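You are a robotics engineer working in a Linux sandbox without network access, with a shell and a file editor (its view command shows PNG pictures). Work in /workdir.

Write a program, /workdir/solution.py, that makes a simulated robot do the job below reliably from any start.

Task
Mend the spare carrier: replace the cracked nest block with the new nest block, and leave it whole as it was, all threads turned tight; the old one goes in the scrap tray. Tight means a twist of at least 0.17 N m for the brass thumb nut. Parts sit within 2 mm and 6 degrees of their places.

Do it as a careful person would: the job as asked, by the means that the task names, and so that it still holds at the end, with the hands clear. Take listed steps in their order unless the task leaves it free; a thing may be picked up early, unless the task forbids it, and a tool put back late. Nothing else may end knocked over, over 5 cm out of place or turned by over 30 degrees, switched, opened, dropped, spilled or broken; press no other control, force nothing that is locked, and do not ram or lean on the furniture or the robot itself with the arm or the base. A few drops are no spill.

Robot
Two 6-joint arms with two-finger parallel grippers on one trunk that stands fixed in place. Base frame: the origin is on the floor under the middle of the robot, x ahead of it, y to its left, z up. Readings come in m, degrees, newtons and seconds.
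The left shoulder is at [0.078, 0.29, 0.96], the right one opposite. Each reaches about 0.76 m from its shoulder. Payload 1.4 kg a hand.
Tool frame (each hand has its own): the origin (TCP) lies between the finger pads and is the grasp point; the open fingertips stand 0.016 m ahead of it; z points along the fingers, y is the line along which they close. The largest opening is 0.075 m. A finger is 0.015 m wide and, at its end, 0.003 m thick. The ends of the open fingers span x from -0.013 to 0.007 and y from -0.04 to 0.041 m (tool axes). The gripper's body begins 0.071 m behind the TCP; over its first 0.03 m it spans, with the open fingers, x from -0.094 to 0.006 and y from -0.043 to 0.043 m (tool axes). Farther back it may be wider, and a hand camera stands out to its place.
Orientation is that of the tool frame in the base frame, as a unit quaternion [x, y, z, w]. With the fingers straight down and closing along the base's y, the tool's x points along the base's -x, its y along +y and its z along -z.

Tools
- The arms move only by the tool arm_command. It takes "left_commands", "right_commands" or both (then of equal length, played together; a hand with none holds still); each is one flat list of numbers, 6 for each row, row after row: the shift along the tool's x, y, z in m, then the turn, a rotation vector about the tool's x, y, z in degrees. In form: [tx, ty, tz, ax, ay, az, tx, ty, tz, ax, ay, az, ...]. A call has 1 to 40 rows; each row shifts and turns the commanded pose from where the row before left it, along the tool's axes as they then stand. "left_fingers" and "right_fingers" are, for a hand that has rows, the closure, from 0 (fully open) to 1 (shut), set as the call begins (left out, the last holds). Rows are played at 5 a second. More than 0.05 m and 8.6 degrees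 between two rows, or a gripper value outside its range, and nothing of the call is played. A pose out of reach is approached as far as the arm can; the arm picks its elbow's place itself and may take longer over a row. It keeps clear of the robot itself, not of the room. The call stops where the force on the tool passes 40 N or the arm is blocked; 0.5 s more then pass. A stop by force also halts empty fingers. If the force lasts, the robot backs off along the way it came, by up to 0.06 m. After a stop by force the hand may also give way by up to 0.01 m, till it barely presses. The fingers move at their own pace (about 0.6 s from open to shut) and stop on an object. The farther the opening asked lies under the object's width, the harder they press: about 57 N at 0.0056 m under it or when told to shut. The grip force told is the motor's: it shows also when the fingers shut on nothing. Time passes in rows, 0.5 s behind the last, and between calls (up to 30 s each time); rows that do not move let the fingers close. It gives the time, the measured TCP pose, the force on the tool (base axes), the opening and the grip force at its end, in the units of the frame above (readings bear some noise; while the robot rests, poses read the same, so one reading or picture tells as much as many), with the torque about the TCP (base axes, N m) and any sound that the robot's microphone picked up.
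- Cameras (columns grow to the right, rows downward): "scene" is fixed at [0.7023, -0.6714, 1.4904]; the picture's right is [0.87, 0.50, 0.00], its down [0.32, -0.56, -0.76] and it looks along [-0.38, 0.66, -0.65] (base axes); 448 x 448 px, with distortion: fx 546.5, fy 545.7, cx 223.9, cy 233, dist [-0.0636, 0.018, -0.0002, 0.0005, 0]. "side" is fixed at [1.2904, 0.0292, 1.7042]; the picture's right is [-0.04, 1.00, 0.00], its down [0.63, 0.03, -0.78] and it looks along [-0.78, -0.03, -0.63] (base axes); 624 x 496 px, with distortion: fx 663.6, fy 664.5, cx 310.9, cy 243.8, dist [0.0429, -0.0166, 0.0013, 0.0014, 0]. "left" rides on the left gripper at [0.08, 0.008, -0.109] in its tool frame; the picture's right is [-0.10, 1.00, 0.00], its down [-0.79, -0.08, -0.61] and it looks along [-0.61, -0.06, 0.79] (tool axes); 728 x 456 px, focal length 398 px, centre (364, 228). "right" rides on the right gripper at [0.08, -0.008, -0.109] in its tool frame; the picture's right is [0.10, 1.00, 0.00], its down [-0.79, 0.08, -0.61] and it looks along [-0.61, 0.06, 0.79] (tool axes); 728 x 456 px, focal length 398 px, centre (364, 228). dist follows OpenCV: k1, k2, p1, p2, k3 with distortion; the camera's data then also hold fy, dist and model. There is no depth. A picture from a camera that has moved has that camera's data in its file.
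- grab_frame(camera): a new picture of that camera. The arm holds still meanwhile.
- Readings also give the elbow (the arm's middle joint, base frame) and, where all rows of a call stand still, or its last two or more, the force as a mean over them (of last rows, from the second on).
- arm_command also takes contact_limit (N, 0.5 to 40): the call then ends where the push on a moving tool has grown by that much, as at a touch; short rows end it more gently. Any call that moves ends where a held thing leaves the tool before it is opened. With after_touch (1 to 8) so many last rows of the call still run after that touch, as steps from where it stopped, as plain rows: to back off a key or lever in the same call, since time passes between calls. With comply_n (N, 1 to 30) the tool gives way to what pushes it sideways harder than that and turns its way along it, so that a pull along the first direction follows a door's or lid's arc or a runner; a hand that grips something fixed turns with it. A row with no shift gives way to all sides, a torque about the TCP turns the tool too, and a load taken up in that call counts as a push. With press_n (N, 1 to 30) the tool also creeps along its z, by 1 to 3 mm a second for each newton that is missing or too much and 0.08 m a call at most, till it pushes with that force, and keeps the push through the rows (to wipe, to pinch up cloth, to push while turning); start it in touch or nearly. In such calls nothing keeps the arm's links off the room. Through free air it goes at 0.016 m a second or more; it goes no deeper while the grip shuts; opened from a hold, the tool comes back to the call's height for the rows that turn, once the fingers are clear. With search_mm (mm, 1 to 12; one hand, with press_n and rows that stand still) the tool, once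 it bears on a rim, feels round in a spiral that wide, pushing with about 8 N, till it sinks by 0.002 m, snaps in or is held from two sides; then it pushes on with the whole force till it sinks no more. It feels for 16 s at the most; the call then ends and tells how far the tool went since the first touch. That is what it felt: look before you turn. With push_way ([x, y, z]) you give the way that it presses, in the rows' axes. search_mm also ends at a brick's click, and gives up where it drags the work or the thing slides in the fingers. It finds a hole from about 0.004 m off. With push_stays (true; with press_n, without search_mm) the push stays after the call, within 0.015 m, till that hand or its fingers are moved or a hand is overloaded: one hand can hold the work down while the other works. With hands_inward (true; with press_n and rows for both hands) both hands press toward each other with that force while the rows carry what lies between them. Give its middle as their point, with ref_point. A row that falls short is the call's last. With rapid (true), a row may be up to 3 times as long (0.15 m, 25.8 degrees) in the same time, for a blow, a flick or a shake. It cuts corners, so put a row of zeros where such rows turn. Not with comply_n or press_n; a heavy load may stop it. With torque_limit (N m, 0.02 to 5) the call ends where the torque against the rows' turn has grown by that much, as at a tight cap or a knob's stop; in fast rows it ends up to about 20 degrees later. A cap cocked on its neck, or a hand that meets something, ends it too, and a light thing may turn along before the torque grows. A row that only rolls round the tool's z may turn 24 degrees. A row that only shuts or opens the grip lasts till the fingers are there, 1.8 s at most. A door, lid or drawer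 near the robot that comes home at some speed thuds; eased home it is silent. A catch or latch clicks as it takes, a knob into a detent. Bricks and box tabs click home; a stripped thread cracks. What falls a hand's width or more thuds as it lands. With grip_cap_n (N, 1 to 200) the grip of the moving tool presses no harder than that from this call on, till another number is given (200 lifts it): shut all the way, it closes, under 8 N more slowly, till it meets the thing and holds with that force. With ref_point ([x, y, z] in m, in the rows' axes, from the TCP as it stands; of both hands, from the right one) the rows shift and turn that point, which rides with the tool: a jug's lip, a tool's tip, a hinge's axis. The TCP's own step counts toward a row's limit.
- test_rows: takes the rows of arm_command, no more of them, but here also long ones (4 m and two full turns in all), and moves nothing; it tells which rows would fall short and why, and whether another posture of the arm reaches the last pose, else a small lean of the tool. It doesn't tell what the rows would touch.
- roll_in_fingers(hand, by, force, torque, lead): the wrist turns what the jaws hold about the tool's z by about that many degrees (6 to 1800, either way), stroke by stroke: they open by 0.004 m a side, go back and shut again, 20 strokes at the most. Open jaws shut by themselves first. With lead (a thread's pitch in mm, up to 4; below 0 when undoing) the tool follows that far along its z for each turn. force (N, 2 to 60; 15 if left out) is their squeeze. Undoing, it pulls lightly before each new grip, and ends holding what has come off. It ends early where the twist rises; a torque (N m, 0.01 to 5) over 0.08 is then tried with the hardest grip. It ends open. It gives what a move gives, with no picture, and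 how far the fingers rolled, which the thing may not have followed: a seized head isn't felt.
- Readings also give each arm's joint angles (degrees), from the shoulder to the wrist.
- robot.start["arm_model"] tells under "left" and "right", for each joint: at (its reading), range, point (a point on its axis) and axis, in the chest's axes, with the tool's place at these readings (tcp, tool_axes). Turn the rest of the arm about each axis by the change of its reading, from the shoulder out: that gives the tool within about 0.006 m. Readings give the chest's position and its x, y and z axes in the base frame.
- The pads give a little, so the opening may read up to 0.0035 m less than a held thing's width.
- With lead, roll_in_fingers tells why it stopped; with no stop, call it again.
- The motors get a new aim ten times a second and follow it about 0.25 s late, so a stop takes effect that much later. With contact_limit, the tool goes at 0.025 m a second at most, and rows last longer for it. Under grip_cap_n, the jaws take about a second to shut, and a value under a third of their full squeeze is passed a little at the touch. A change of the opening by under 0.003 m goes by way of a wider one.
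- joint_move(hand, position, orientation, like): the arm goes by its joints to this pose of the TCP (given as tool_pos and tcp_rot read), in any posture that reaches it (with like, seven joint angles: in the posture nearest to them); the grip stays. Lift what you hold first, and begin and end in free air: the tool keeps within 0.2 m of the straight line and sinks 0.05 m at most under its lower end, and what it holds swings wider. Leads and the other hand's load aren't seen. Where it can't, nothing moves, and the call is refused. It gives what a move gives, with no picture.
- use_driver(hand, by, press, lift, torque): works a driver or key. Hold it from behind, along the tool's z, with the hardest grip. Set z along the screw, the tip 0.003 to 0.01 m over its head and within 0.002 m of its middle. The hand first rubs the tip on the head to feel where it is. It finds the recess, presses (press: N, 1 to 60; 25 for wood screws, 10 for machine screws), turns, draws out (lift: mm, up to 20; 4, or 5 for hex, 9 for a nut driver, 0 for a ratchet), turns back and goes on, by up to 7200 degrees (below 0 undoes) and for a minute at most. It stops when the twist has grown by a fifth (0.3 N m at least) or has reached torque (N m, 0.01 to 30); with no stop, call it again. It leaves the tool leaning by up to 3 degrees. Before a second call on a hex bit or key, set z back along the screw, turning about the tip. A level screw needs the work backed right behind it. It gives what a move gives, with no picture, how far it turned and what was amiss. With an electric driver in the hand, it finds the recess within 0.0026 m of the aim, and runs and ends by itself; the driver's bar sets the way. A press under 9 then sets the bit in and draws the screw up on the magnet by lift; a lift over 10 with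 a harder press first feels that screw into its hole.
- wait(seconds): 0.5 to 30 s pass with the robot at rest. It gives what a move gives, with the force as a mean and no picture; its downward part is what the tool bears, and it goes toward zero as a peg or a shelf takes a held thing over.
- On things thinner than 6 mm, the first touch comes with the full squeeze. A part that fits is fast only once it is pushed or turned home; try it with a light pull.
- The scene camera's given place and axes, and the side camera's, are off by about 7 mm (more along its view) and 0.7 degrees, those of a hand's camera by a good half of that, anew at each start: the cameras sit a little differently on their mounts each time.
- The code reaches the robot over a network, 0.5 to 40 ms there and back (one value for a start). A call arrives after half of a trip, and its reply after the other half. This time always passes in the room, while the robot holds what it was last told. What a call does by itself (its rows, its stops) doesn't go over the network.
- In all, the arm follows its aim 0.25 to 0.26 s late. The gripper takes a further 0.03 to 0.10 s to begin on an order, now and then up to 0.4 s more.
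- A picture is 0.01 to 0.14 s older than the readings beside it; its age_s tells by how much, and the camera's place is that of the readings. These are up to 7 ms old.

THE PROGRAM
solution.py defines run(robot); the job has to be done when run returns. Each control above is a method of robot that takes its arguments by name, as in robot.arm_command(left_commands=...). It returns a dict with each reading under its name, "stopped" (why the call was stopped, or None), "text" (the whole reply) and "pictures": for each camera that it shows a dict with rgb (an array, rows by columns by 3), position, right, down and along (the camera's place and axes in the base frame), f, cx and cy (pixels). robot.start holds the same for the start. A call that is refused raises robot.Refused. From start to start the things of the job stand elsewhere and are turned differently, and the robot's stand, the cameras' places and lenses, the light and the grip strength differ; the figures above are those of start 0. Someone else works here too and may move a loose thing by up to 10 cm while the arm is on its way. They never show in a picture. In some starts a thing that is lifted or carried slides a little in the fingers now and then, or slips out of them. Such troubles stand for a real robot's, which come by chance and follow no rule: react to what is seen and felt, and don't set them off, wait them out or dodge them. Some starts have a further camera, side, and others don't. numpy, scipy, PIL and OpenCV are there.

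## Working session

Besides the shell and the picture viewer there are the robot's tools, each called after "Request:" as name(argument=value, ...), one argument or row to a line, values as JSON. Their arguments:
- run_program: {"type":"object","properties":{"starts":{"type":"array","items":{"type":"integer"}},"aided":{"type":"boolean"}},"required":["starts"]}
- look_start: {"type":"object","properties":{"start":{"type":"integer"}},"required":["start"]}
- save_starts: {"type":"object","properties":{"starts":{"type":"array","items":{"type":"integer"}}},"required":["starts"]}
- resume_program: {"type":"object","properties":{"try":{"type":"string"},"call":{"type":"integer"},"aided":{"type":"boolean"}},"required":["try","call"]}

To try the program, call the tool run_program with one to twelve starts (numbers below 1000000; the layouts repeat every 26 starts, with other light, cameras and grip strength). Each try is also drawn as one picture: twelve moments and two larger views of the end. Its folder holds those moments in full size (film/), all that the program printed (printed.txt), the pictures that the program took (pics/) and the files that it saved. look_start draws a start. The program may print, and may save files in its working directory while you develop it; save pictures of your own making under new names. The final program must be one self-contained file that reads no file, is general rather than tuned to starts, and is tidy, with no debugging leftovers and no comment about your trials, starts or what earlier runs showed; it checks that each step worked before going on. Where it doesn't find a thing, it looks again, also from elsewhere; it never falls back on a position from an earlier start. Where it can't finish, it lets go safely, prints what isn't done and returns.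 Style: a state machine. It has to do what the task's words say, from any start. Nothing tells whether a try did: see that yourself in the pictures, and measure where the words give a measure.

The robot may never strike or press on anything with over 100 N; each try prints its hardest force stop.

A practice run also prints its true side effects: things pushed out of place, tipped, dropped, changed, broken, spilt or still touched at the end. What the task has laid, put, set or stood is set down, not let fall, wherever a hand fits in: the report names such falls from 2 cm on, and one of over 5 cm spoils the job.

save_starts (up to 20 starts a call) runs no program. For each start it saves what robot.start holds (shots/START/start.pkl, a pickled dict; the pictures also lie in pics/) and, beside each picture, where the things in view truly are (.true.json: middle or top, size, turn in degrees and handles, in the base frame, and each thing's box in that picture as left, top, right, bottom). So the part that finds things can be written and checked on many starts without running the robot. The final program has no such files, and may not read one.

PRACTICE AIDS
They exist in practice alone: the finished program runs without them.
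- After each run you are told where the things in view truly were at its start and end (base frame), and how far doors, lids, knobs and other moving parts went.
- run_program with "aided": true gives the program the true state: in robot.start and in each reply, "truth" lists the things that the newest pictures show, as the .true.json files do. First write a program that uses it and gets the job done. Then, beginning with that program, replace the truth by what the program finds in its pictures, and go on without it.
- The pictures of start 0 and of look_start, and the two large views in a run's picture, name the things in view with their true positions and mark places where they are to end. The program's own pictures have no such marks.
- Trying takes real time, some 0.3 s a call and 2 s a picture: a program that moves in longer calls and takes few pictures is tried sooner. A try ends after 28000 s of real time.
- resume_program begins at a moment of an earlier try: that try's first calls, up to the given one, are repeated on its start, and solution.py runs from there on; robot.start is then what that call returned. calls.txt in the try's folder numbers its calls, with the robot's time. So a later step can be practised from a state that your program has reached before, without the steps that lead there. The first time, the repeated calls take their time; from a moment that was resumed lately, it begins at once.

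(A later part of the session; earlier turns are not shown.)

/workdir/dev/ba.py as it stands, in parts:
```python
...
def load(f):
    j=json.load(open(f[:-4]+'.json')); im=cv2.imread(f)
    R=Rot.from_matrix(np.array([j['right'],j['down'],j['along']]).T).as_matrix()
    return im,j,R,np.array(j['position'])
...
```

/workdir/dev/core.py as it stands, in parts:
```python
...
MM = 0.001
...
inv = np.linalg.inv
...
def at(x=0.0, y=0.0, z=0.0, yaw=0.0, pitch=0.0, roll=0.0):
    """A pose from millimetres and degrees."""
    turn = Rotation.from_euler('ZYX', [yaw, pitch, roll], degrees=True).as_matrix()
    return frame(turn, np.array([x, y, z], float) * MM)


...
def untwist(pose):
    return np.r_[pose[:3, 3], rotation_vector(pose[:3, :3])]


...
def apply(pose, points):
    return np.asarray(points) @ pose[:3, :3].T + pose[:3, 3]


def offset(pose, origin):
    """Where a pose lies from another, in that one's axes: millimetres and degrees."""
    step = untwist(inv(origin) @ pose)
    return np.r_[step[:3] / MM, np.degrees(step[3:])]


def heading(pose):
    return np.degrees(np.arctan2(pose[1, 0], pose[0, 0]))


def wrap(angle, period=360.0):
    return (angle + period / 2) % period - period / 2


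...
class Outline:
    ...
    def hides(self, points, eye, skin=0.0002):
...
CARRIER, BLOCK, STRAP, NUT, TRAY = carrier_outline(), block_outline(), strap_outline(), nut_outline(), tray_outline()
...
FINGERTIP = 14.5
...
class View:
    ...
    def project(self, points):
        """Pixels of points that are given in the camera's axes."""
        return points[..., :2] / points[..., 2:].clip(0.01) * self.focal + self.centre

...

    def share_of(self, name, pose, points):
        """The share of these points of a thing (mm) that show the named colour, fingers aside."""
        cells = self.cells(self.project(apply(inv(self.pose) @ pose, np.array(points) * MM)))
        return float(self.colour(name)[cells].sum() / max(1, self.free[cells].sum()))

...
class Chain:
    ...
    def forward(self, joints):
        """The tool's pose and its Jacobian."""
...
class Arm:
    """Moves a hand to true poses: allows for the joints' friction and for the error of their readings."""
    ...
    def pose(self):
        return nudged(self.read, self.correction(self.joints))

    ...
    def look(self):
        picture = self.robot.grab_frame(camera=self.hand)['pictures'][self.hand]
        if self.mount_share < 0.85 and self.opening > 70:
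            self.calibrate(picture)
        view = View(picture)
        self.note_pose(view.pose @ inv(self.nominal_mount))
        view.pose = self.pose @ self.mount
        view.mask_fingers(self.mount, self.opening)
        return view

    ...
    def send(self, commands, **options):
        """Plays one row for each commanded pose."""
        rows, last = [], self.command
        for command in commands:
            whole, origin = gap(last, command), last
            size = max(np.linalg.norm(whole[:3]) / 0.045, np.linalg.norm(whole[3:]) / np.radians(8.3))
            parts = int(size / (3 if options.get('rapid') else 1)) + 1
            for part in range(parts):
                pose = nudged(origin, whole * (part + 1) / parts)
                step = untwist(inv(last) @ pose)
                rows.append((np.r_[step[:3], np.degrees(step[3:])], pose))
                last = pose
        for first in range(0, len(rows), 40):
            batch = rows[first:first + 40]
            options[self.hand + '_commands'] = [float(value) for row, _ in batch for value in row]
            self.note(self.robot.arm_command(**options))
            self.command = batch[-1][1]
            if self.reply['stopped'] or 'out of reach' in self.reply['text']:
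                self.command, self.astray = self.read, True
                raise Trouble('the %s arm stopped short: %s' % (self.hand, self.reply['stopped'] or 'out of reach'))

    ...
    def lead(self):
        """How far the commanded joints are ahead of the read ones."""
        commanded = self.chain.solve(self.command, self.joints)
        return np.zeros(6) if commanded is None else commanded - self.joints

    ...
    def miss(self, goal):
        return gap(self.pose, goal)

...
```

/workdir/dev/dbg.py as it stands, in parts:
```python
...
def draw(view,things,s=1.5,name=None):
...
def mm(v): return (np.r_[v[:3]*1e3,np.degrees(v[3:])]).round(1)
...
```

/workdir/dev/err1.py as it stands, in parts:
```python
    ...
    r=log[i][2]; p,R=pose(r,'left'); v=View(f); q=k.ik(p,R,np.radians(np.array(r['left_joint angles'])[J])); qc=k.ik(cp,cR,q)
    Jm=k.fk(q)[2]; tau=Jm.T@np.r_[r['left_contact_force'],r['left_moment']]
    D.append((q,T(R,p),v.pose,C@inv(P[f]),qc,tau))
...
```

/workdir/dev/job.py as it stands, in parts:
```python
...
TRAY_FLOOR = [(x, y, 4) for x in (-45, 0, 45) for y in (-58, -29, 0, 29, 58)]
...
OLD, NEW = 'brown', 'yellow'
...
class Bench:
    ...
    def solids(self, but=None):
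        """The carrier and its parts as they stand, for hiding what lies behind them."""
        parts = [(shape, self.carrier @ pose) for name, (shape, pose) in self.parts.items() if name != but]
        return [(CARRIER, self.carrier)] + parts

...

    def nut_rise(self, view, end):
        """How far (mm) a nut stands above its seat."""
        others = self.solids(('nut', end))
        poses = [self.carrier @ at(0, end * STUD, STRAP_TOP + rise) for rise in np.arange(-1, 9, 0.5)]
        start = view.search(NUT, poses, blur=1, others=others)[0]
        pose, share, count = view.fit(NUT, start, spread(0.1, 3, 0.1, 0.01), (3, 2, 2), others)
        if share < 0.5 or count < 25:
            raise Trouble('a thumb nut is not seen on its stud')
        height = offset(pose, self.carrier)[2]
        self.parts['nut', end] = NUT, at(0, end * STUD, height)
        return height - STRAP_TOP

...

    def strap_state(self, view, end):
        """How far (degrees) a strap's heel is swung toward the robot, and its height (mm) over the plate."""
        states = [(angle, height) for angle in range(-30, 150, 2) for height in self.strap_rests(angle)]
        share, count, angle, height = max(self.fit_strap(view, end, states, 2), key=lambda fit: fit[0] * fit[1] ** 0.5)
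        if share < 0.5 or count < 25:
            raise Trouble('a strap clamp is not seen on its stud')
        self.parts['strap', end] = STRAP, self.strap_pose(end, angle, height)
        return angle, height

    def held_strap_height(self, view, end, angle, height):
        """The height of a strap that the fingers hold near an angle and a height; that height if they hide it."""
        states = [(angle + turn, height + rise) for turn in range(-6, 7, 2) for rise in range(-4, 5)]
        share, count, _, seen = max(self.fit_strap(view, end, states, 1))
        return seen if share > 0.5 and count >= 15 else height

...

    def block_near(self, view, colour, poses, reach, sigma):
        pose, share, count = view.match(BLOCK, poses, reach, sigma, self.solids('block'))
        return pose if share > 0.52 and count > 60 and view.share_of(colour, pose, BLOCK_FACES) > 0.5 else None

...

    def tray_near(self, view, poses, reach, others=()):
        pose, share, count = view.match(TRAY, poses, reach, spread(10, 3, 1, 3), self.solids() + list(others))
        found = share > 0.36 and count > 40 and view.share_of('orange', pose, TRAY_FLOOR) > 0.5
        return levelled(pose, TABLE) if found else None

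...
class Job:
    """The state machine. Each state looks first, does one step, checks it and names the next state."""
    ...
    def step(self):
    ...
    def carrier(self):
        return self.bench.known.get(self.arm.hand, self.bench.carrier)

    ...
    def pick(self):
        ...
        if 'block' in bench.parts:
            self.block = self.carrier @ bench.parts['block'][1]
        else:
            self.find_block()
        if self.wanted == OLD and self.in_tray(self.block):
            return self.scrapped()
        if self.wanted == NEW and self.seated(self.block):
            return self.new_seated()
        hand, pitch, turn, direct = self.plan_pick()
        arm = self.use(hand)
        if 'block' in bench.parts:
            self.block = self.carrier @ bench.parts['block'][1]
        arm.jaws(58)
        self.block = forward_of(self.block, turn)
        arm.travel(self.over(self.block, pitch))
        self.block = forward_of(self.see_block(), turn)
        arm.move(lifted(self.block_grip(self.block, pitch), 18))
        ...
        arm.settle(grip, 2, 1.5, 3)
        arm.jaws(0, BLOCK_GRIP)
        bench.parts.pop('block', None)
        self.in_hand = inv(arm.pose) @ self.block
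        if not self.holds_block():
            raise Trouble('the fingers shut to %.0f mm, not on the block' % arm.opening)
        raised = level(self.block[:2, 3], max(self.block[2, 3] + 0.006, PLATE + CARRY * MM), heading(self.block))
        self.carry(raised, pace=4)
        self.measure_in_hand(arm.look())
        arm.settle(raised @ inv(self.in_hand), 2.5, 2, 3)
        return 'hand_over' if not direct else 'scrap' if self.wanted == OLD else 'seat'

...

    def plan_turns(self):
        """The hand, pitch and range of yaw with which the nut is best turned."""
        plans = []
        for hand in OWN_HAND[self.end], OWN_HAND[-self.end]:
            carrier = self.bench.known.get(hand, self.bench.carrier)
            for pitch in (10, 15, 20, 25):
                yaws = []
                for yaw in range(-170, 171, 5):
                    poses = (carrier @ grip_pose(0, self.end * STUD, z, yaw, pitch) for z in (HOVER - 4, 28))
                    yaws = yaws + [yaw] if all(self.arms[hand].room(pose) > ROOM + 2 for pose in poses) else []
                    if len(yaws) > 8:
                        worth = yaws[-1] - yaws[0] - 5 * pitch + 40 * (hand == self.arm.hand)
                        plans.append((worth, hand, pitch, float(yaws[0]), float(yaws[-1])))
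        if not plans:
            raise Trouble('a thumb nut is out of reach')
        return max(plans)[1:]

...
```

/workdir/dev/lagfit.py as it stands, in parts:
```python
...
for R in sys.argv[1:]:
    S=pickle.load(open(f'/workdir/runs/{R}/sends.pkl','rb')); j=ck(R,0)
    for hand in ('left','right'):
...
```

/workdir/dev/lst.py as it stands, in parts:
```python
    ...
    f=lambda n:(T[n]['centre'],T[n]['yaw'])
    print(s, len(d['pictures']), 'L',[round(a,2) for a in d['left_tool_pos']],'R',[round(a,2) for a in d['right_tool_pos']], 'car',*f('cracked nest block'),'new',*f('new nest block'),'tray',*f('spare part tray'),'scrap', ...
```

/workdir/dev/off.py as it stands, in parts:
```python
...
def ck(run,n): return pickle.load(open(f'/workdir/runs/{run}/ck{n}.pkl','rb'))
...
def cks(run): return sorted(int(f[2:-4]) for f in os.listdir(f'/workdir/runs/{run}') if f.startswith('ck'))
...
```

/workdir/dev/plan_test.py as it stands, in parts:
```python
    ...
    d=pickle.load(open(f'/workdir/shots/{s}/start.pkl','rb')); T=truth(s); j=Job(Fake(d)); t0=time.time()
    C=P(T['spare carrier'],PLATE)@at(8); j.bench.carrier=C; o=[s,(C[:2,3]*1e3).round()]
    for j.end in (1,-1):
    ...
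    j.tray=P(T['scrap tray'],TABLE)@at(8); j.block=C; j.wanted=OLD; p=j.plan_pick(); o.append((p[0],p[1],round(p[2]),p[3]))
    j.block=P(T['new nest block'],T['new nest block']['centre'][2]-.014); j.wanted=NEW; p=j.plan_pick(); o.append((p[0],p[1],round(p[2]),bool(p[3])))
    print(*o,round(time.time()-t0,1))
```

View /workdir/dev/m.png

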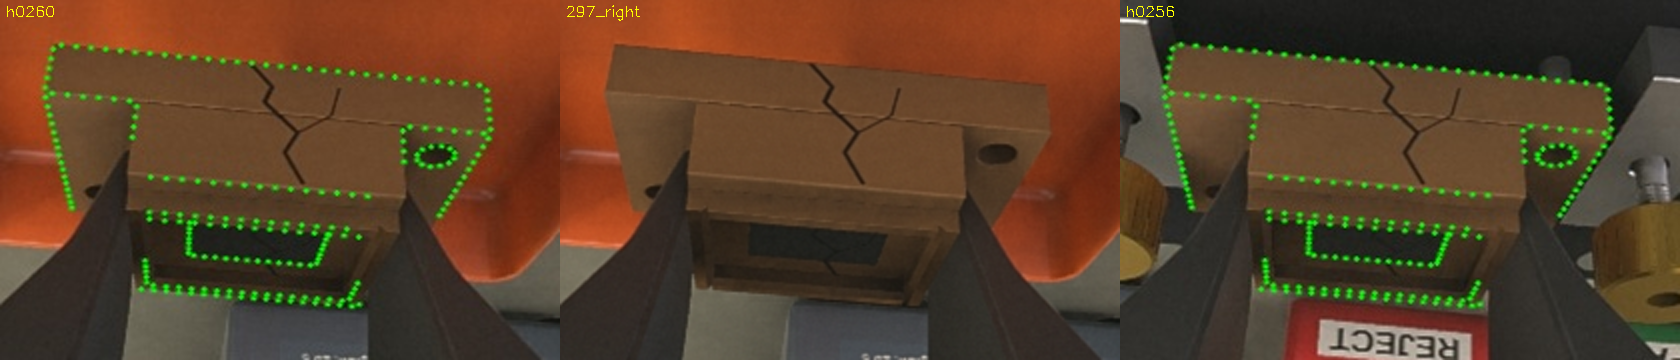

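```bash
cd /workdir; python3 - <<'E'
s=open('dev/core.py').read()
def rep(a,b):
    global s
    assert s.count(a)==1,(s.count(a),a)
    s=s.replace(a,b)
rep('''    def share_of(self, name, pose, points):
        """The share of these points of a thing (mm) that show the named colour, fingers aside."""
        cells = self.cells(self.project(apply(inv(self.pose) @ pose, np.array(points) * MM)))
''','''    def share_of(self, name, pose, points, others=()):
        """The share of these points of a thing (mm) that show the named colour, hidden ones aside."""
        points = apply(pose, np.array(points) * MM)
        for solid, place in others:
            points = points[~solid.hides(apply(inv(place), points), apply(inv(place), self.pose[:3, 3]))]
        cells = self.cells(self.project(apply(inv(self.pose), points)))
''')
open('dev/core.py','w').write(s)
s=open('dev/job.py').read()
rep("view.share_of('orange', pose, TRAY_FLOOR) > 0.5","view.share_of('orange', pose, TRAY_FLOOR, others) > 0.5")
open('dev/job.py','w').write(s)
E
cat > dev/devrun.py <<'E'
import sys; sys.path.append('/workdir/dev')
import time, traceback, pickle, os
import job, core
from job import *
from dbg import *
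VERB=[True]; TRUTH=[[]]; OUT=[None]
def log(*a):
    if OUT[0] is None: OUT[0]=open('log.txt','w')
    print(*a,file=OUT[0],flush=True)
job.print=lambda *a: (log('!!',*a),print(*a))
class Log(Count):
    """logs calls"""
    def __getattr__(s,name):
        f=getattr(s.r,name)
        def g(**k):
            s.n+=1; r=f(**k); s.clock=r.get('clock',s.__dict__.get('clock',0)); s.last=r
            if r.get('stopped') or 'out of reach' in r.get('text',''): log('   STOP call',s.n,r['stopped'],'|',' '.join(l for l in r['text'].split('\n') if ': [' not in l)[:400])
            if name=='grab_frame':
                t=r.get('truth') or []; TRUTH[0]=t.get('things',[]) if isinstance(t,dict) else t
            return r
        return g
def true(name,end=None):
    c=[t for t in TRUTH[0] if t['name']==name and 'centre' in t]
    if end is not None and c:
        y=J[0].carrier[1,3]; c=[t for t in c if (t['centre'][1]-y)*end>0]
    return c[0] if c else None
def true_rise(end):
    t=true('brass thumb nut',end); C=true('spare carrier')
    if not t: return ''
    z=(t['centre'][2]-0.851)*1e3; f=(t['yaw']-(C['yaw'] if C else -90))/360
    return f'TRUE {f+round(z-f):.2f}'
def true_strap(end):
    t=true('strap clamp',end); C=true('spare carrier')
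    return f"TRUE {wrap(end*(t['yaw']-(C['yaw'] if C else -90))-60,180)+60:.0f} z {(t['centre'][2]-0.828)*1e3:.0f} tilt {t.get('tilt')}" if t else ''
def true_thing(name):
    t=true(name); return f"TRUE {t['centre']} {t['yaw']} tilt {t.get('tilt')}" if t else ''
J=[None]
def patch(cls,name,after):
    f=getattr(cls,name)
    def g(self,*a,**k):
        r=f(self,*a,**k); after(self,r,*a,**k); return r
    g.__name__=name; setattr(cls,name,g)
def n(): return J[0].robot.n if J[0] else 0
def F(arm): return np.array(arm.reply[arm.hand+'_contact_force']).round(1)
def rel(arm):
    j=J[0]; C=j.bench.known.get(arm.hand,j.bench.carrier)
    if C is None: return None
    return (apply(inv(C)@arm.pose@at(-1,0,FINGERTIP),np.zeros(3))*1e3).round(1)
def a_see(b,view,arm,v0=None,held=()):
    log(f'   [{n()}] see {arm.hand} C',(b.carrier[:2,3]*1e3).round(1),round(heading(b.carrier),1),'tip',rel(arm),'op',round(arm.opening,1),true_thing('spare carrier'))
    if VERB[0]: draw(view,b.solids()+list(held),1.0,f'v{n():04d}.jpg')
patch(Bench,'see',a_see)
patch(Bench,'nut_rise',lambda b,r,v,e: log(f'   [{n()}] nut {e} seen {r:.2f} count {J[0].nuts[e].rise:.2f}',true_rise(e)))
patch(Bench,'strap_state',lambda b,r,v,e: log(f'   [{n()}] strap {e}',np.round(r,1),true_strap(e)))
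patch(Bench,'held_strap_height',lambda b,r,v,e,a,h: log(f'   [{n()}] heldstrap {e} seen {r:.1f} expected {h:.1f} top {10+J[0].nuts[e].rise:.1f}',true_strap(e)))
def a_block(b,r,view,colour,*a):
    log(f'   [{n()}] block_near {colour}',None if r is None else f'{(r[:3,3]*1e3).round(1)} rel {offset(r,b.carrier).round(1)}',true_thing('new nest block' if colour==NEW else 'cracked nest block'))
    if r is not None and VERB[0]: draw(view,[(BLOCK,r)],1.0,f'b{n():04d}.jpg')
patch(Bench,'block_near',a_block)
def a_tray(b,r,view,*a):
    log(f'   [{n()}] tray_near',None if r is None else f'{(r[:3,3]*1e3).round(1)} {heading(r):.1f}')
    if r is not None and VERB[0]: draw(view,[(TRAY,r)],1.0,f't{n():04d}.jpg')
patch(Bench,'tray_near',a_tray)
patch(Arm,'settle',lambda a,r,goal,*x,**k: log(f'   [{n()}] settle miss',mm(a.miss(goal)),'F',F(a)))
patch(Arm,'jaws',lambda a,r,o,*x,**k: log(f'   [{n()}] jaws {o} -> {a.opening:.1f} tip',rel(a),'F',F(a)) if o==0 or o<30 else None)
def a_held(j,r,view):
    log(f'   [{n()}] held rel',offset(j.arm.pose@j.in_hand,j.carrier).round(1),'in hand',mm(untwist(j.in_hand)),true_thing('new nest block' if j.wanted==NEW else 'cracked nest block'))
    if VERB[0]: draw(view,[(BLOCK,view.pose@inv(j.arm.mount)@j.in_hand)],1.0,f'h{n():04d}.jpg')
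patch(Job,'measure_in_hand',a_held)
patch(Job,'plan_turns',lambda j,r,*a: log('   plan_turns',r))
patch(Job,'plan_pick',lambda j,r,*a: log('   plan_pick',r))
def a_roll(j,r,grasp,yaw,holding,**o):
    if o.get('rest'): log(f'   [{n()}] roll {yaw:.0f} hold {holding} Mz {j.arm.moment[2]:.3f} F',F(j.arm))
patch(Job,'roll',a_roll)
SENDS=[]
_send=Arm.send
def send(self,commands,**o):
    q0,l0,lag=self.joints.copy(),self.lead(),self.lag(self.joints); who=[f.name for f in traceback.extract_stack()[-5:-1]]
    try: _send(self,commands,**o)
    finally: SENDS.append(dict(n=n(),hand=self.hand,who=who,q0=q0,l0=l0,lag=lag,q1=self.joints.copy(),l1=self.lead(),rows=len(commands),F=F(self),M=self.moment,op=self.opening,tip=rel(self)))
Arm.send=send
def go(robot,ck=None,until=None,setup=None,verbose=True,tries=None):
    VERB[0]=verbose
    if ck:
        j=pickle.load(open(ck,'rb')); j.robot=Log(robot,j.robot); j.bench.robot=j.robot
        for a in j.arms.values(): a.robot=j.robot
    else:
        j=Job(Log(robot))
    J[0]=j
    if tries: j.TRIES=tries
    if setup: setup(j)
    try:
        while j.state!='finish':
            log(f'== {j.state} end {j.end} {j.wanted} call {j.robot.n} clock {j.robot.__dict__.get("clock",0):.0f} real {time.time()-j.robot.t0:.0f}')
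            pickle.dump(j,open(f'ck{j.robot.n}.pkl','wb'))
            if until and until(j): break
            j.step()
        else: j.run()
    except Exception:
        traceback.print_exc(file=sys.stdout); log(traceback.format_exc())
    pickle.dump(SENDS,open('sends.pkl','wb'))
    log(f'== end call {j.robot.n} clock {j.robot.__dict__.get("clock",0):.0f} real {time.time()-j.robot.t0:.0f}')
    return j
E
cat > dev/sends.py <<'E'
import sys; sys.path.append('/workdir/dev')
from off import *
R,a,b=sys.argv[1],int(sys.argv[2]),int(sys.argv[3])
S=pickle.load(open(f'/workdir/runs/{R}/sends.pkl','rb')); j=ck(R,cks(R)[0])
d=lambda v: ' '.join(f'{x:6.2f}' for x in np.degrees(v))
for s in S:
    if a<=s['n']<=b:
        ch=j.arms[s['hand']].chain; tip=lambda q: (ch.forward(q)[0]@at(-1,0,FINGERTIP))[:3,3]*1e3
        print(s['n'],s['hand'][0],'/'.join(s['who'][-3:])[-24:].rjust(24),s['rows'],'tip',s['tip'],'cmd-',(tip(s['q1']+s['l1'])-tip(s['q1'])).round(1),'F',s['F'],'op',round(s['op'],1))
        if len(sys.argv)>4: print('      dq',d(s['q1']-s['q0']),'| lead',d(s['l1']),'| q',np.degrees(s['q1']).round(0))
E
cat > solution.py <<'E'
import sys; sys.path.append('/workdir/dev')
from devrun import *
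def run(robot):
    go(robot,tries=4)
E
python3 -c "
import sys; sys.path.append('/workdir/dev')
import devrun"; python3 -m pyflakes dev/job.py 2>/dev/null | grep -v "may be undefined" | head
```

```text
(no output)
```

Request:
run_program(
  starts=[2,5,9,22,24,25],
  aided=true,
)

```text
start 2: the program ran to its end; ended at 441 s after 349 calls; force stops 0; side effects: pl strap0 is still touched; picture: runs/022_start2/film.png
truly, at the start (base frame, m): new nest block middle [0.526, 0.327, 0.819], turned -107.0 degrees; strap clamp middle [0.518, 0.162, 0.838], turned -90.0 degrees; strap clamp middle [0.518, 0.058, 0.838], turned -90.0 degrees; brass thumb nut middle [0.518, 0.162, 0.851], turned -90.0 degrees; brass thumb nut middle [0.518, 0.058, 0.851], turned -90.0 degrees; cracked nest block middle [0.518, 0.11, 0.836], turned -90.0 degrees; scrap tray top [0.518, -0.1, 0.804], turned -90.0 degrees; scrap tray middle [0.518, -0.1, 0.816], turned -90.0 degrees; spare carrier middle [0.518, 0.11, 0.828], turned -90.0 degrees; spare part tray middle [0.545, 0.324, 0.804], turned -92.0 degrees; start button middle [0.692, -0.075, 0.853], slid to -0.0 (shut 0.0, open 0.003); emergency stop button middle [0.71, 0.328, 0.881], slid to 0.0 (shut 0.0, open 0.007); timer dial middle [0.694, 0.02, 0.859], turned to -60.0 degrees (shut -60.0, open 60.0); feed button middle [0.694, 0.395, 0.855], slid to -0.0 (shut 0.0, open 0.003)
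truly, at the end (base frame, m): new nest block middle [0.516, 0.11, 0.836], turned -90.0 degrees; strap clamp middle [0.516, 0.162, 0.843], turned -1.0 degrees; strap clamp middle [0.517, 0.058, 0.828], turned -179.0 degrees; brass thumb nut middle [0.516, 0.162, 0.856], turned -25.0 degrees; brass thumb nut middle [0.516, 0.058, 0.856], turned -57.0 degrees; cracked nest block middle [0.511, -0.086, 0.818], turned -136.0 degrees; scrap tray top [0.518, -0.1, 0.804], turned -90.0 degrees; spare carrier middle [0.516, 0.11, 0.828], turned -90.0 degrees; spare part tray middle [0.545, 0.324, 0.804], turned -92.0 degrees; timer dial middle [0.694, 0.02, 0.859], turned to -60.0 degrees (shut -60.0, open 60.0); red reject box middle [0.734, 0.125, 0.817], turned -93.0 degrees; green pass box middle [0.73, 0.225, 0.817], turned -88.0 degrees; scrap tray middle [0.518, -0.1, 0.816], turned -90.0 degrees; emergency stop button middle [0.71, 0.328, 0.881], slid to 0.0 (shut 0.0, open 0.007); feed button middle [0.694, 0.395, 0.855], slid to -0.0 (shut 0.0, open 0.003); start button middle [0.692, -0.075, 0.853], slid to -0.0 (shut 0.0, open 0.003)
truly, parts that move: start button slides from 0 (shut) to 3 (open) mm: -0 at the start, -0 to -0 on the way, -0 at the end; emergency stop button slides from 0 (shut) to 7 (open) mm: 0 at the start, 0 to 0 on the way, 0 at the end; timer dial turns from -60 (shut) to 60 (open) degrees: -60 at the start, -60 to -60 on the way, -60 at the end; feed button slides from 0 (shut) to 3 (open) mm: -0 at the start, -0 to -0 on the way, -0 at the end; return button slides from 0 (shut) to 3 (open) mm: -0 at the start, -0 to -0 on the way, -0 at the end; curing box lid turns from 0 (shut) to 105 (open) degrees: -0 at the start, -0 to -0 on the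 way, -0 at the end; nest switch turns from 0 (shut) to 90 (open) degrees: 0 at the start, 0 to 0 on the way, 0 at the end; test button slides from 0 (shut) to 3 (open) mm: -0 at the start, -0 to -0 on the way, -0 at the end
swing_out: the fingers are 30 mm apart, not on the strap
Traceback (most recent call last):
  File "/workdir/dev/devrun.py", line 97, in go
    j.step()
    ~~~~~~^^
  File "/workdir/dev/job.py", line 211, in step
    self.state = getattr(self, self.state)() if self.visits[key] <= self.TRIES else 'finish'
                 ~~~~~~~~~~~~~~~~~~~~~~~~~^^
  File "/workdir/dev/job.py", line 473, in swing_in
    self.swing(0.0, STRAP_FOOT)
    ~~~~~~~~~~^^^^^^^^^^^^^^^^^
  File "/workdir/dev/job.py", line 651, in swing
    self.turn_heel(pitch, angle, goal, self.lift_heel(pitch, angle, height, top))
    ~~~~~~~~~~~~~~^^^^^^^^^^^^^^^^^^^^^^^^^^^^^^^^^^^^^^^^^^^^^^^^^^^^^^^^^^^^^^^
  File "/workdir/dev/job.py", line 695, in turn_heel
    for stop in [lug] * (min(angle, goal) < lug - 5 < max(angle, goal) - 10) + [goal]:
                ~~~~~~^~~~~~~~~~~~~~~~~~~~~~~~~~~~~~~~~~~~~~~~~~~~~~~~~~~~~~
TypeError: can't multiply sequence by non-int of type 'numpy.bool'

start 5: the program ran to its end; ended at 487 s after 391 calls; force stops 0; side effects: none; picture: runs/022_start5/film.png
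truly, at the start (base frame, m): new nest block middle [0.512, 0.151, 0.814], turned 78.0 degrees; strap clamp middle [0.418, -0.038, 0.838], turned -90.0 degrees; strap clamp middle [0.418, -0.142, 0.838], turned -90.0 degrees; brass thumb nut middle [0.418, -0.038, 0.851], turned -90.0 degrees; brass thumb nut middle [0.418, -0.142, 0.851], turned -90.0 degrees; cracked nest block middle [0.418, -0.09, 0.836], turned -90.0 degrees; scrap tray top [0.418, -0.3, 0.804], turned -90.0 degrees; spare carrier middle [0.418, -0.09, 0.828], turned -90.0 degrees; spare part tray middle [0.418, 0.115, 0.804], turned -90.0 degrees; scrap tray middle [0.418, -0.3, 0.816], turned -90.0 degrees; timer dial middle [0.594, -0.18, 0.859], turned to -60.0 degrees (shut -60.0, open 60.0); start button middle [0.592, -0.275, 0.853], slid to -0.0 (shut 0.0, open 0.003); emergency stop button middle [0.61, 0.128, 0.881], slid to 0.0 (shut 0.0, open 0.007); feed button middle [0.594, 0.195, 0.855], slid to -0.0 (shut 0.0, open 0.003); return button middle [0.594, 0.248, 0.855], slid to -0.0 (shut 0.0, open 0.003); red reject box middle [0.634, -0.075, 0.817], turned -93.0 degrees
truly, at the end (base frame, m): new nest block middle [0.413, -0.092, 0.836], turned 88.0 degrees; strap clamp middle [0.415, -0.04, 0.828], turned -4.0 degrees; strap clamp middle [0.411, -0.143, 0.828], turned 179.0 degrees; brass thumb nut middle [0.415, -0.04, 0.856], turned 9.0 degrees; brass thumb nut middle [0.411, -0.144, 0.856], turned -92.0 degrees; cracked nest block middle [0.412, -0.303, 0.818], turned -90.0 degrees; scrap tray top [0.418, -0.3, 0.804], turned -90.0 degrees; scrap tray middle [0.418, -0.3, 0.816], turned -90.0 degrees; store button middle [0.592, 0.378, 0.843], slid to -0.0 (shut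 0.0, open 0.003); test button middle [0.592, 0.345, 0.843], slid to -0.0 (shut 0.0, open 0.003); start button middle [0.592, -0.275, 0.853], slid to -0.0 (shut 0.0, open 0.003); return button middle [0.594, 0.248, 0.855], slid to -0.0 (shut 0.0, open 0.003); spare part tray middle [0.418, 0.115, 0.804], turned -90.0 degrees
truly, parts that move: timer dial turns from -60 (shut) to 60 (open) degrees: -60 at the start, -60 to -60 on the way, -60 at the end; start button slides from 0 (shut) to 3 (open) mm: -0 at the start, -0 to -0 on the way, -0 at the end; emergency stop button slides from 0 (shut) to 7 (open) mm: 0 at the start, 0 to 0 on the way, 0 at the end; feed button slides from 0 (shut) to 3 (open) mm: -0 at the start, -0 to -0 on the way, -0 at the end; return button slides from 0 (shut) to 3 (open) mm: -0 at the start, -0 to -0 on the way, -0 at the end; trim dial turns from -90 (shut) to 90 (open) degrees: 0 at the start, 0 to 0 on the way, 0 at the end; store button slides from 0 (shut) to 3 (open) mm: -0 at the start, -0 to -0 on the way, -0 at the end; test button slides from 0 (shut) to 3 (open) mm: -0 at the start, -0 to -0 on the way, -0 at the end
swing_in: the fingers do not get down beside the strap
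swing_in: the fingers do not get down beside the strap
swing_in: the fingers do not get down beside the strap
swing_in: the fingers do not get down beside the strap
Not done: clamp it and tighten the nuts.

start 9: the program ran to its end; ended at 185 s after 139 calls; force stops 0; side effects: none; picture: runs/022_start9/film.png
truly, at the start (base frame, m): new nest block middle [0.375, 0.276, 0.819], turned -7.0 degrees; strap clamp middle [0.418, 0.062, 0.838], turned -90.0 degrees; strap clamp middle [0.418, -0.042, 0.838], turned -90.0 degrees; brass thumb nut middle [0.418, 0.062, 0.851], turned -90.0 degrees; brass thumb nut middle [0.418, -0.042, 0.851], turned -90.0 degrees; cracked nest block middle [0.418, 0.01, 0.836], turned -90.0 degrees; scrap tray top [0.418, -0.2, 0.804], turned -90.0 degrees; spare part tray middle [0.394, 0.257, 0.804], turned -83.0 degrees; spare carrier middle [0.418, 0.01, 0.828], turned -90.0 degrees; emergency stop button middle [0.61, 0.228, 0.881], slid to 0.0 (shut 0.0, open 0.007); scrap tray middle [0.418, -0.2, 0.816], turned -90.0 degrees; feed button middle [0.594, 0.295, 0.855], slid to -0.0 (shut 0.0, open 0.003); green pass box middle [0.63, 0.125, 0.817], turned -88.0 degrees; timer dial middle [0.594, -0.08, 0.859], turned to -60.0 degrees (shut -60.0, open 60.0); red reject box middle [0.634, 0.025, 0.817], turned -93.0 degrees; main switch middle [0.7, 0.228, 0.862], turned to 90.0 degrees (shut 0.0, open 90.0)
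truly, at the end (base frame, m): new nest block middle [0.375, 0.276, 0.819], turned -7.0 degrees; strap clamp middle [0.417, 0.062, 0.828], turned 10.0 degrees; strap clamp middle [0.418, -0.041, 0.838], turned -90.0 degrees; brass thumb nut middle [0.417, 0.063, 0.856], turned 14.0 degrees; brass thumb nut middle [0.418, -0.041, 0.851], turned -89.0 degrees; cracked nest block middle [0.418, 0.01, 0.836], turned -90.0 degrees; scrap tray top [0.418, -0.2, 0.804], turned -90.0 degrees; spare part tray middle [0.394, 0.257, 0.804], turned -83.0 degrees; scrap tray middle [0.418, -0.2, 0.816], turned -90.0 degrees; return button middle [0.594, 0.348, 0.855], slid to -0.0 (shut 0.0, open 0.003); feed button middle [0.594, 0.295, 0.855], slid to -0.0 (shut 0.0, open 0.003)
truly, parts that move: emergency stop button slides from 0 (shut) to 7 (open) mm: 0 at the start, 0 to 0 on the way, 0 at the end; feed button slides from 0 (shut) to 3 (open) mm: -0 at the start, -0 to -0 on the way, -0 at the end; timer dial turns from -60 (shut) to 60 (open) degrees: -60 at the start, -60 to -60 on the way, -60 at the end; main switch turns from 0 (shut) to 90 (open) degrees: 90 at the start, 90 to 90 on the way, 90 at the end; store button slides from 0 (shut) to 3 (open) mm: -0 at the start, -0 to -0 on the way, -0 at the end; test button slides from 0 (shut) to 3 (open) mm: -0 at the start, -0 to -0 on the way, -0 at the end; start button slides from 0 (shut) to 3 (open) mm: -0 at the start, -0 to -0 on the way, -0 at the end; return button slides from 0 (shut) to 3 (open) mm: -0 at the start, -0 to -0 on the way, -0 at the end
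swing_out: the strap lies at 100 degrees and 0 mm, not at 88 and 0
swing_out: the fingers do not get down beside the strap
swing_out: the fingers do not get down beside the strap
swing_out: the fingers do not get down beside the strap
Not done: free the cracked block; put it in the scrap tray; seat the new block; clamp it and tighten the nuts.

start 22: the program ran to its end; ended at 451 s after 343 calls; force stops 0; side effects: pl strap0 is still touched; picture: runs/022_start22/film.png
truly, at the start (base frame, m): new nest block middle [0.572, 0.374, 0.814], turned -72.0 degrees; strap clamp middle [0.468, 0.162, 0.838], turned -90.0 degrees; strap clamp middle [0.468, 0.058, 0.838], turned -90.0 degrees; brass thumb nut middle [0.468, 0.162, 0.851], turned -90.0 degrees; brass thumb nut middle [0.468, 0.058, 0.851], turned -90.0 degrees; cracked nest block middle [0.468, 0.11, 0.836], turned -90.0 degrees; scrap tray top [0.468, -0.1, 0.804], turned -90.0 degrees; scrap tray middle [0.468, -0.1, 0.816], turned -90.0 degrees; spare part tray middle [0.468, 0.315, 0.804], turned -90.0 degrees; spare carrier middle [0.468, 0.11, 0.828], turned -90.0 degrees; start button middle [0.642, -0.075, 0.853], slid to -0.0 (shut 0.0, open 0.003); emergency stop button middle [0.66, 0.328, 0.881], slid to 0.0 (shut 0.0, open 0.007); feed button middle [0.644, 0.395, 0.855], slid to -0.0 (shut 0.0, open 0.003); timer dial middle [0.644, 0.02, 0.859], turned to -60.0 degrees (shut -60.0, open 60.0); curing box cord middle [0.771, -0.152, 0.823]; curing box middle [0.715, -0.025, 0.828], turned -90.0 degrees
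truly, at the end (base frame, m): new nest block middle [0.467, 0.11, 0.836], turned -90.0 degrees; strap clamp middle [0.466, 0.162, 0.843], turned 0.0 degrees; strap clamp middle [0.468, 0.058, 0.828], turned -178.0 degrees; brass thumb nut middle [0.467, 0.162, 0.856], turned -41.0 degrees; brass thumb nut middle [0.468, 0.058, 0.856], turned 0.0 degrees; cracked nest block middle [0.461, -0.081, 0.818], turned -136.0 degrees; scrap tray top [0.468, -0.1, 0.804], turned -90.0 degrees; spare carrier middle [0.467, 0.11, 0.828], turned -89.0 degrees; spare part tray middle [0.468, 0.315, 0.804], turned -90.0 degrees; timer dial middle [0.644, 0.02, 0.859], turned to -60.0 degrees (shut -60.0, open 60.0); red reject box middle [0.684, 0.125, 0.817], turned -93.0 degrees; green pass box middle [0.68, 0.225, 0.817], turned -88.0 degrees; scrap tray middle [0.468, -0.1, 0.816], turned -90.0 degrees; emergency stop button middle [0.66, 0.328, 0.881], slid to 0.0 (shut 0.0, open 0.007); feed button middle [0.644, 0.395, 0.855], slid to -0.0 (shut 0.0, open 0.003); start button middle [0.642, -0.075, 0.853], slid to -0.0 (shut 0.0, open 0.003)
truly, parts that move: start button slides from 0 (shut) to 3 (open) mm: -0 at the start, -0 to -0 on the way, -0 at the end; emergency stop button slides from 0 (shut) to 7 (open) mm: 0 at the start, 0 to 0 on the way, 0 at the end; feed button slides from 0 (shut) to 3 (open) mm: -0 at the start, -0 to -0 on the way, -0 at the end; timer dial turns from -60 (shut) to 60 (open) degrees: -60 at the start, -60 to -60 on the way, -60 at the end; return button slides from 0 (shut) to 3 (open) mm: -0 at the start, -0 to -0 on the way, -0 at the end; test button slides from 0 (shut) to 3 (open) mm: -0 at the start, -0 to -0 on the way, -0 at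 the end; store button slides from 0 (shut) to 3 (open) mm: -0 at the start, -0 to -0 on the way, -0 at the end; curing box lid turns from 0 (shut) to 105 (open) degrees: -0 at the start, -0 to -0 on the way, -0 at the end
swing_out: the fingers are 30 mm apart, not on the strap
Traceback (most recent call last):
  File "/workdir/dev/devrun.py", line 97, in go
    j.step()
    ~~~~~~^^
  File "/workdir/dev/job.py", line 211, in step
    self.state = getattr(self, self.state)() if self.visits[key] <= self.TRIES else 'finish'
                 ~~~~~~~~~~~~~~~~~~~~~~~~~^^
  File "/workdir/dev/job.py", line 473, in swing_in
    self.swing(0.0, STRAP_FOOT)
    ~~~~~~~~~~^^^^^^^^^^^^^^^^^
  File "/workdir/dev/job.py", line 651, in swing
    self.turn_heel(pitch, angle, goal, self.lift_heel(pitch, angle, height, top))
    ~~~~~~~~~~~~~~^^^^^^^^^^^^^^^^^^^^^^^^^^^^^^^^^^^^^^^^^^^^^^^^^^^^^^^^^^^^^^^
  File "/workdir/dev/job.py", line 695, in turn_heel
    for stop in [lug] * (min(angle, goal) < lug - 5 < max(angle, goal) - 10) + [goal]:
                ~~~~~~^~~~~~~~~~~~~~~~~~~~~~~~~~~~~~~~~~~~~~~~~~~~~~~~~~~~~~
TypeError: can't multiply sequence by non-int of type 'numpy.bool'

start 24: the program ran to its end; ended at 414 s after 314 calls; force stops 0; side effects: pl strap0 is still touched; picture: runs/022_start24/film.png
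truly, at the start (base frame, m): new nest block middle [0.398, 0.208, 0.814], turned 91.0 degrees; strap clamp middle [0.468, 0.112, 0.838], turned -90.0 degrees; strap clamp middle [0.468, 0.008, 0.838], turned -90.0 degrees; brass thumb nut middle [0.468, 0.112, 0.851], turned -90.0 degrees; brass thumb nut middle [0.468, 0.008, 0.851], turned -90.0 degrees; cracked nest block middle [0.468, 0.06, 0.836], turned -90.0 degrees; scrap tray top [0.468, -0.15, 0.804], turned -90.0 degrees; spare carrier middle [0.468, 0.06, 0.828], turned -90.0 degrees; scrap tray middle [0.468, -0.15, 0.816], turned -90.0 degrees; spare part tray middle [0.48, 0.279, 0.804], turned -88.0 degrees; emergency stop button middle [0.66, 0.278, 0.881], slid to 0.0 (shut 0.0, open 0.007); timer dial middle [0.644, -0.03, 0.859], turned to -60.0 degrees (shut -60.0, open 60.0); start button middle [0.642, -0.125, 0.853], slid to -0.0 (shut 0.0, open 0.003); feed button middle [0.644, 0.345, 0.855], slid to -0.0 (shut 0.0, open 0.003); green pass box middle [0.68, 0.175, 0.817], turned -88.0 degrees; red reject box middle [0.684, 0.075, 0.817], turned -93.0 degrees
truly, at the end (base frame, m): new nest block middle [0.466, 0.061, 0.836], turned 90.0 degrees; strap clamp middle [0.466, 0.113, 0.843], turned -2.0 degrees; strap clamp middle [0.467, 0.008, 0.828], turned -175.0 degrees; brass thumb nut middle [0.466, 0.112, 0.856], turned 2.0 degrees; brass thumb nut middle [0.467, 0.008, 0.856], turned -41.0 degrees; cracked nest block middle [0.467, -0.152, 0.818], turned -91.0 degrees; scrap tray top [0.468, -0.15, 0.804], turned -90.0 degrees; spare carrier middle [0.466, 0.06, 0.828], turned -90.0 degrees; spare part tray middle [0.48, 0.279, 0.804], turned -88.0 degrees; timer dial middle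 [0.644, -0.03, 0.859], turned to -60.0 degrees (shut -60.0, open 60.0); red reject box middle [0.684, 0.075, 0.817], turned -93.0 degrees; green pass box middle [0.68, 0.175, 0.817], turned -88.0 degrees; scrap tray middle [0.468, -0.15, 0.816], turned -90.0 degrees; emergency stop button middle [0.66, 0.278, 0.881], slid to 0.0 (shut 0.0, open 0.007); feed button middle [0.644, 0.345, 0.855], slid to -0.0 (shut 0.0, open 0.003); start button middle [0.642, -0.125, 0.853], slid to -0.0 (shut 0.0, open 0.003)
truly, parts that move: emergency stop button slides from 0 (shut) to 7 (open) mm: 0 at the start, 0 to 0 on the way, 0 at the end; timer dial turns from -60 (shut) to 60 (open) degrees: -60 at the start, -60 to -60 on the way, -60 at the end; start button slides from 0 (shut) to 3 (open) mm: -0 at the start, -0 to -0 on the way, -0 at the end; feed button slides from 0 (shut) to 3 (open) mm: -0 at the start, -0 to -0 on the way, -0 at the end; test button slides from 0 (shut) to 3 (open) mm: -0 at the start, -0 to -0 on the way, -0 at the end; return button slides from 0 (shut) to 3 (open) mm: -0 at the start, -0 to -0 on the way, -0 at the end; store button slides from 0 (shut) to 3 (open) mm: -0 at the start, -0 to -0 on the way, -0 at the end; curing box lid turns from 0 (shut) to 105 (open) degrees: -0 at the start, -0 to -0 on the way, -0 at the end
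Traceback (most recent call last):
  File "/workdir/dev/devrun.py", line 97, in go
    j.step()
    ~~~~~~^^
  File "/workdir/dev/job.py", line 211, in step
    self.state = getattr(self, self.state)() if self.visits[key] <= self.TRIES else 'finish'
                 ~~~~~~~~~~~~~~~~~~~~~~~~~^^
  File "/workdir/dev/job.py", line 473, in swing_in
    self.swing(0.0, STRAP_FOOT)
    ~~~~~~~~~~^^^^^^^^^^^^^^^^^
  File "/workdir/dev/job.py", line 651, in swing
    self.turn_heel(pitch, angle, goal, self.lift_heel(pitch, angle, height, top))
    ~~~~~~~~~~~~~~^^^^^^^^^^^^^^^^^^^^^^^^^^^^^^^^^^^^^^^^^^^^^^^^^^^^^^^^^^^^^^^
  File "/workdir/dev/job.py", line 695, in turn_heel
    for stop in [lug] * (min(angle, goal) < lug - 5 < max(angle, goal) - 10) + [goal]:
                ~~~~~~^~~~~~~~~~~~~~~~~~~~~~~~~~~~~~~~~~~~~~~~~~~~~~~~~~~~~~
TypeError: can't multiply sequence by non-int of type 'numpy.bool'

start 25: the program ran to its end; ended at 392 s after 286 calls; force stops 0; side effects: pl strap0 is still touched; picture: runs/022_start25/film.png
truly, at the start (base frame, m): new nest block middle [0.324, 0.248, 0.814], turned 135.0 degrees; strap clamp middle [0.368, 0.112, 0.838], turned -90.0 degrees; strap clamp middle [0.368, 0.008, 0.838], turned -90.0 degrees; brass thumb nut middle [0.368, 0.112, 0.851], turned -90.0 degrees; brass thumb nut middle [0.368, 0.008, 0.851], turned -90.0 degrees; cracked nest block middle [0.368, 0.06, 0.836], turned -90.0 degrees; scrap tray top [0.368, -0.15, 0.804], turned -90.0 degrees; scrap tray middle [0.368, -0.15, 0.816], turned -90.0 degrees; spare carrier middle [0.368, 0.06, 0.828], turned -90.0 degrees; spare part tray middle [0.408, 0.296, 0.804], turned -57.0 degrees; emergency stop button middle [0.56,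 0.278, 0.881], slid to 0.0 (shut 0.0, open 0.007); timer dial middle [0.544, -0.03, 0.859], turned to -60.0 degrees (shut -60.0, open 60.0); start button middle [0.542, -0.125, 0.853], slid to -0.0 (shut 0.0, open 0.003); feed button middle [0.544, 0.345, 0.855], slid to -0.0 (shut 0.0, open 0.003); green pass box middle [0.58, 0.175, 0.817], turned -88.0 degrees; red reject box middle [0.584, 0.075, 0.817], turned -93.0 degrees
truly, at the end (base frame, m): new nest block middle [0.367, 0.06, 0.836], turned 89.0 degrees; strap clamp middle [0.367, 0.112, 0.843], turned -2.0 degrees; strap clamp middle [0.368, 0.007, 0.828], turned -178.0 degrees; brass thumb nut middle [0.367, 0.112, 0.856], turned 45.0 degrees; brass thumb nut middle [0.367, 0.008, 0.856], turned -59.0 degrees; cracked nest block middle [0.361, -0.153, 0.818], turned -91.0 degrees; scrap tray top [0.368, -0.15, 0.804], turned -90.0 degrees; spare carrier middle [0.367, 0.06, 0.828], turned -90.0 degrees; spare part tray middle [0.408, 0.296, 0.804], turned -57.0 degrees; timer dial middle [0.544, -0.03, 0.859], turned to -60.0 degrees (shut -60.0, open 60.0); red reject box middle [0.584, 0.075, 0.817], turned -93.0 degrees; green pass box middle [0.58, 0.175, 0.817], turned -88.0 degrees; scrap tray middle [0.368, -0.15, 0.816], turned -90.0 degrees; emergency stop button middle [0.56, 0.278, 0.881], slid to 0.0 (shut 0.0, open 0.007); feed button middle [0.544, 0.345, 0.855], slid to -0.0 (shut 0.0, open 0.003); start button middle [0.542, -0.125, 0.853], slid to -0.0 (shut 0.0, open 0.003)
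truly, parts that move: emergency stop button slides from 0 (shut) to 7 (open) mm: 0 at the start, 0 to 0 on the way, 0 at the end; timer dial turns from -60 (shut) to 60 (open) degrees: -60 at the start, -60 to -60 on the way, -60 at the end; start button slides from 0 (shut) to 3 (open) mm: -0 at the start, -0 to -0 on the way, -0 at the end; feed button slides from 0 (shut) to 3 (open) mm: -0 at the start, -0 to -0 on the way, -0 at the end; test button slides from 0 (shut) to 3 (open) mm: -0 at the start, -0 to -0 on the way, -0 at the end; store button slides from 0 (shut) to 3 (open) mm: -0 at the start, -0 to -0 on the way, -0 at the end; nest switch turns from 0 (shut) to 90 (open) degrees: 0 at the start, 0 to 0 on the way, 0 at the end; main switch turns from 0 (shut) to 90 (open) degrees: 90 at the start, 90 to 90 on the way, 90 at the end
Traceback (most recent call last):
  File "/workdir/dev/devrun.py", line 97, in go
    j.step()
    ~~~~~~^^
  File "/workdir/dev/job.py", line 211, in step
    self.state = getattr(self, self.state)() if self.visits[key] <= self.TRIES else 'finish'
                 ~~~~~~~~~~~~~~~~~~~~~~~~~^^
  File "/workdir/dev/job.py", line 473, in swing_in
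    self.swing(0.0, STRAP_FOOT)
    ~~~~~~~~~~^^^^^^^^^^^^^^^^^
  File "/workdir/dev/job.py", line 651, in swing
    self.turn_heel(pitch, angle, goal, self.lift_heel(pitch, angle, height, top))
    ~~~~~~~~~~~~~~^^^^^^^^^^^^^^^^^^^^^^^^^^^^^^^^^^^^^^^^^^^^^^^^^^^^^^^^^^^^^^^
  File "/workdir/dev/job.py", line 695, in turn_heel
    for stop in [lug] * (min(angle, goal) < lug - 5 < max(angle, goal) - 10) + [goal]:
                ~~~~~~^~~~~~~~~~~~~~~~~~~~~~~~~~~~~~~~~~~~~~~~~~~~~~~~~~~~~~
TypeError: can't multiply sequence by non-int of type 'numpy.bool'
```

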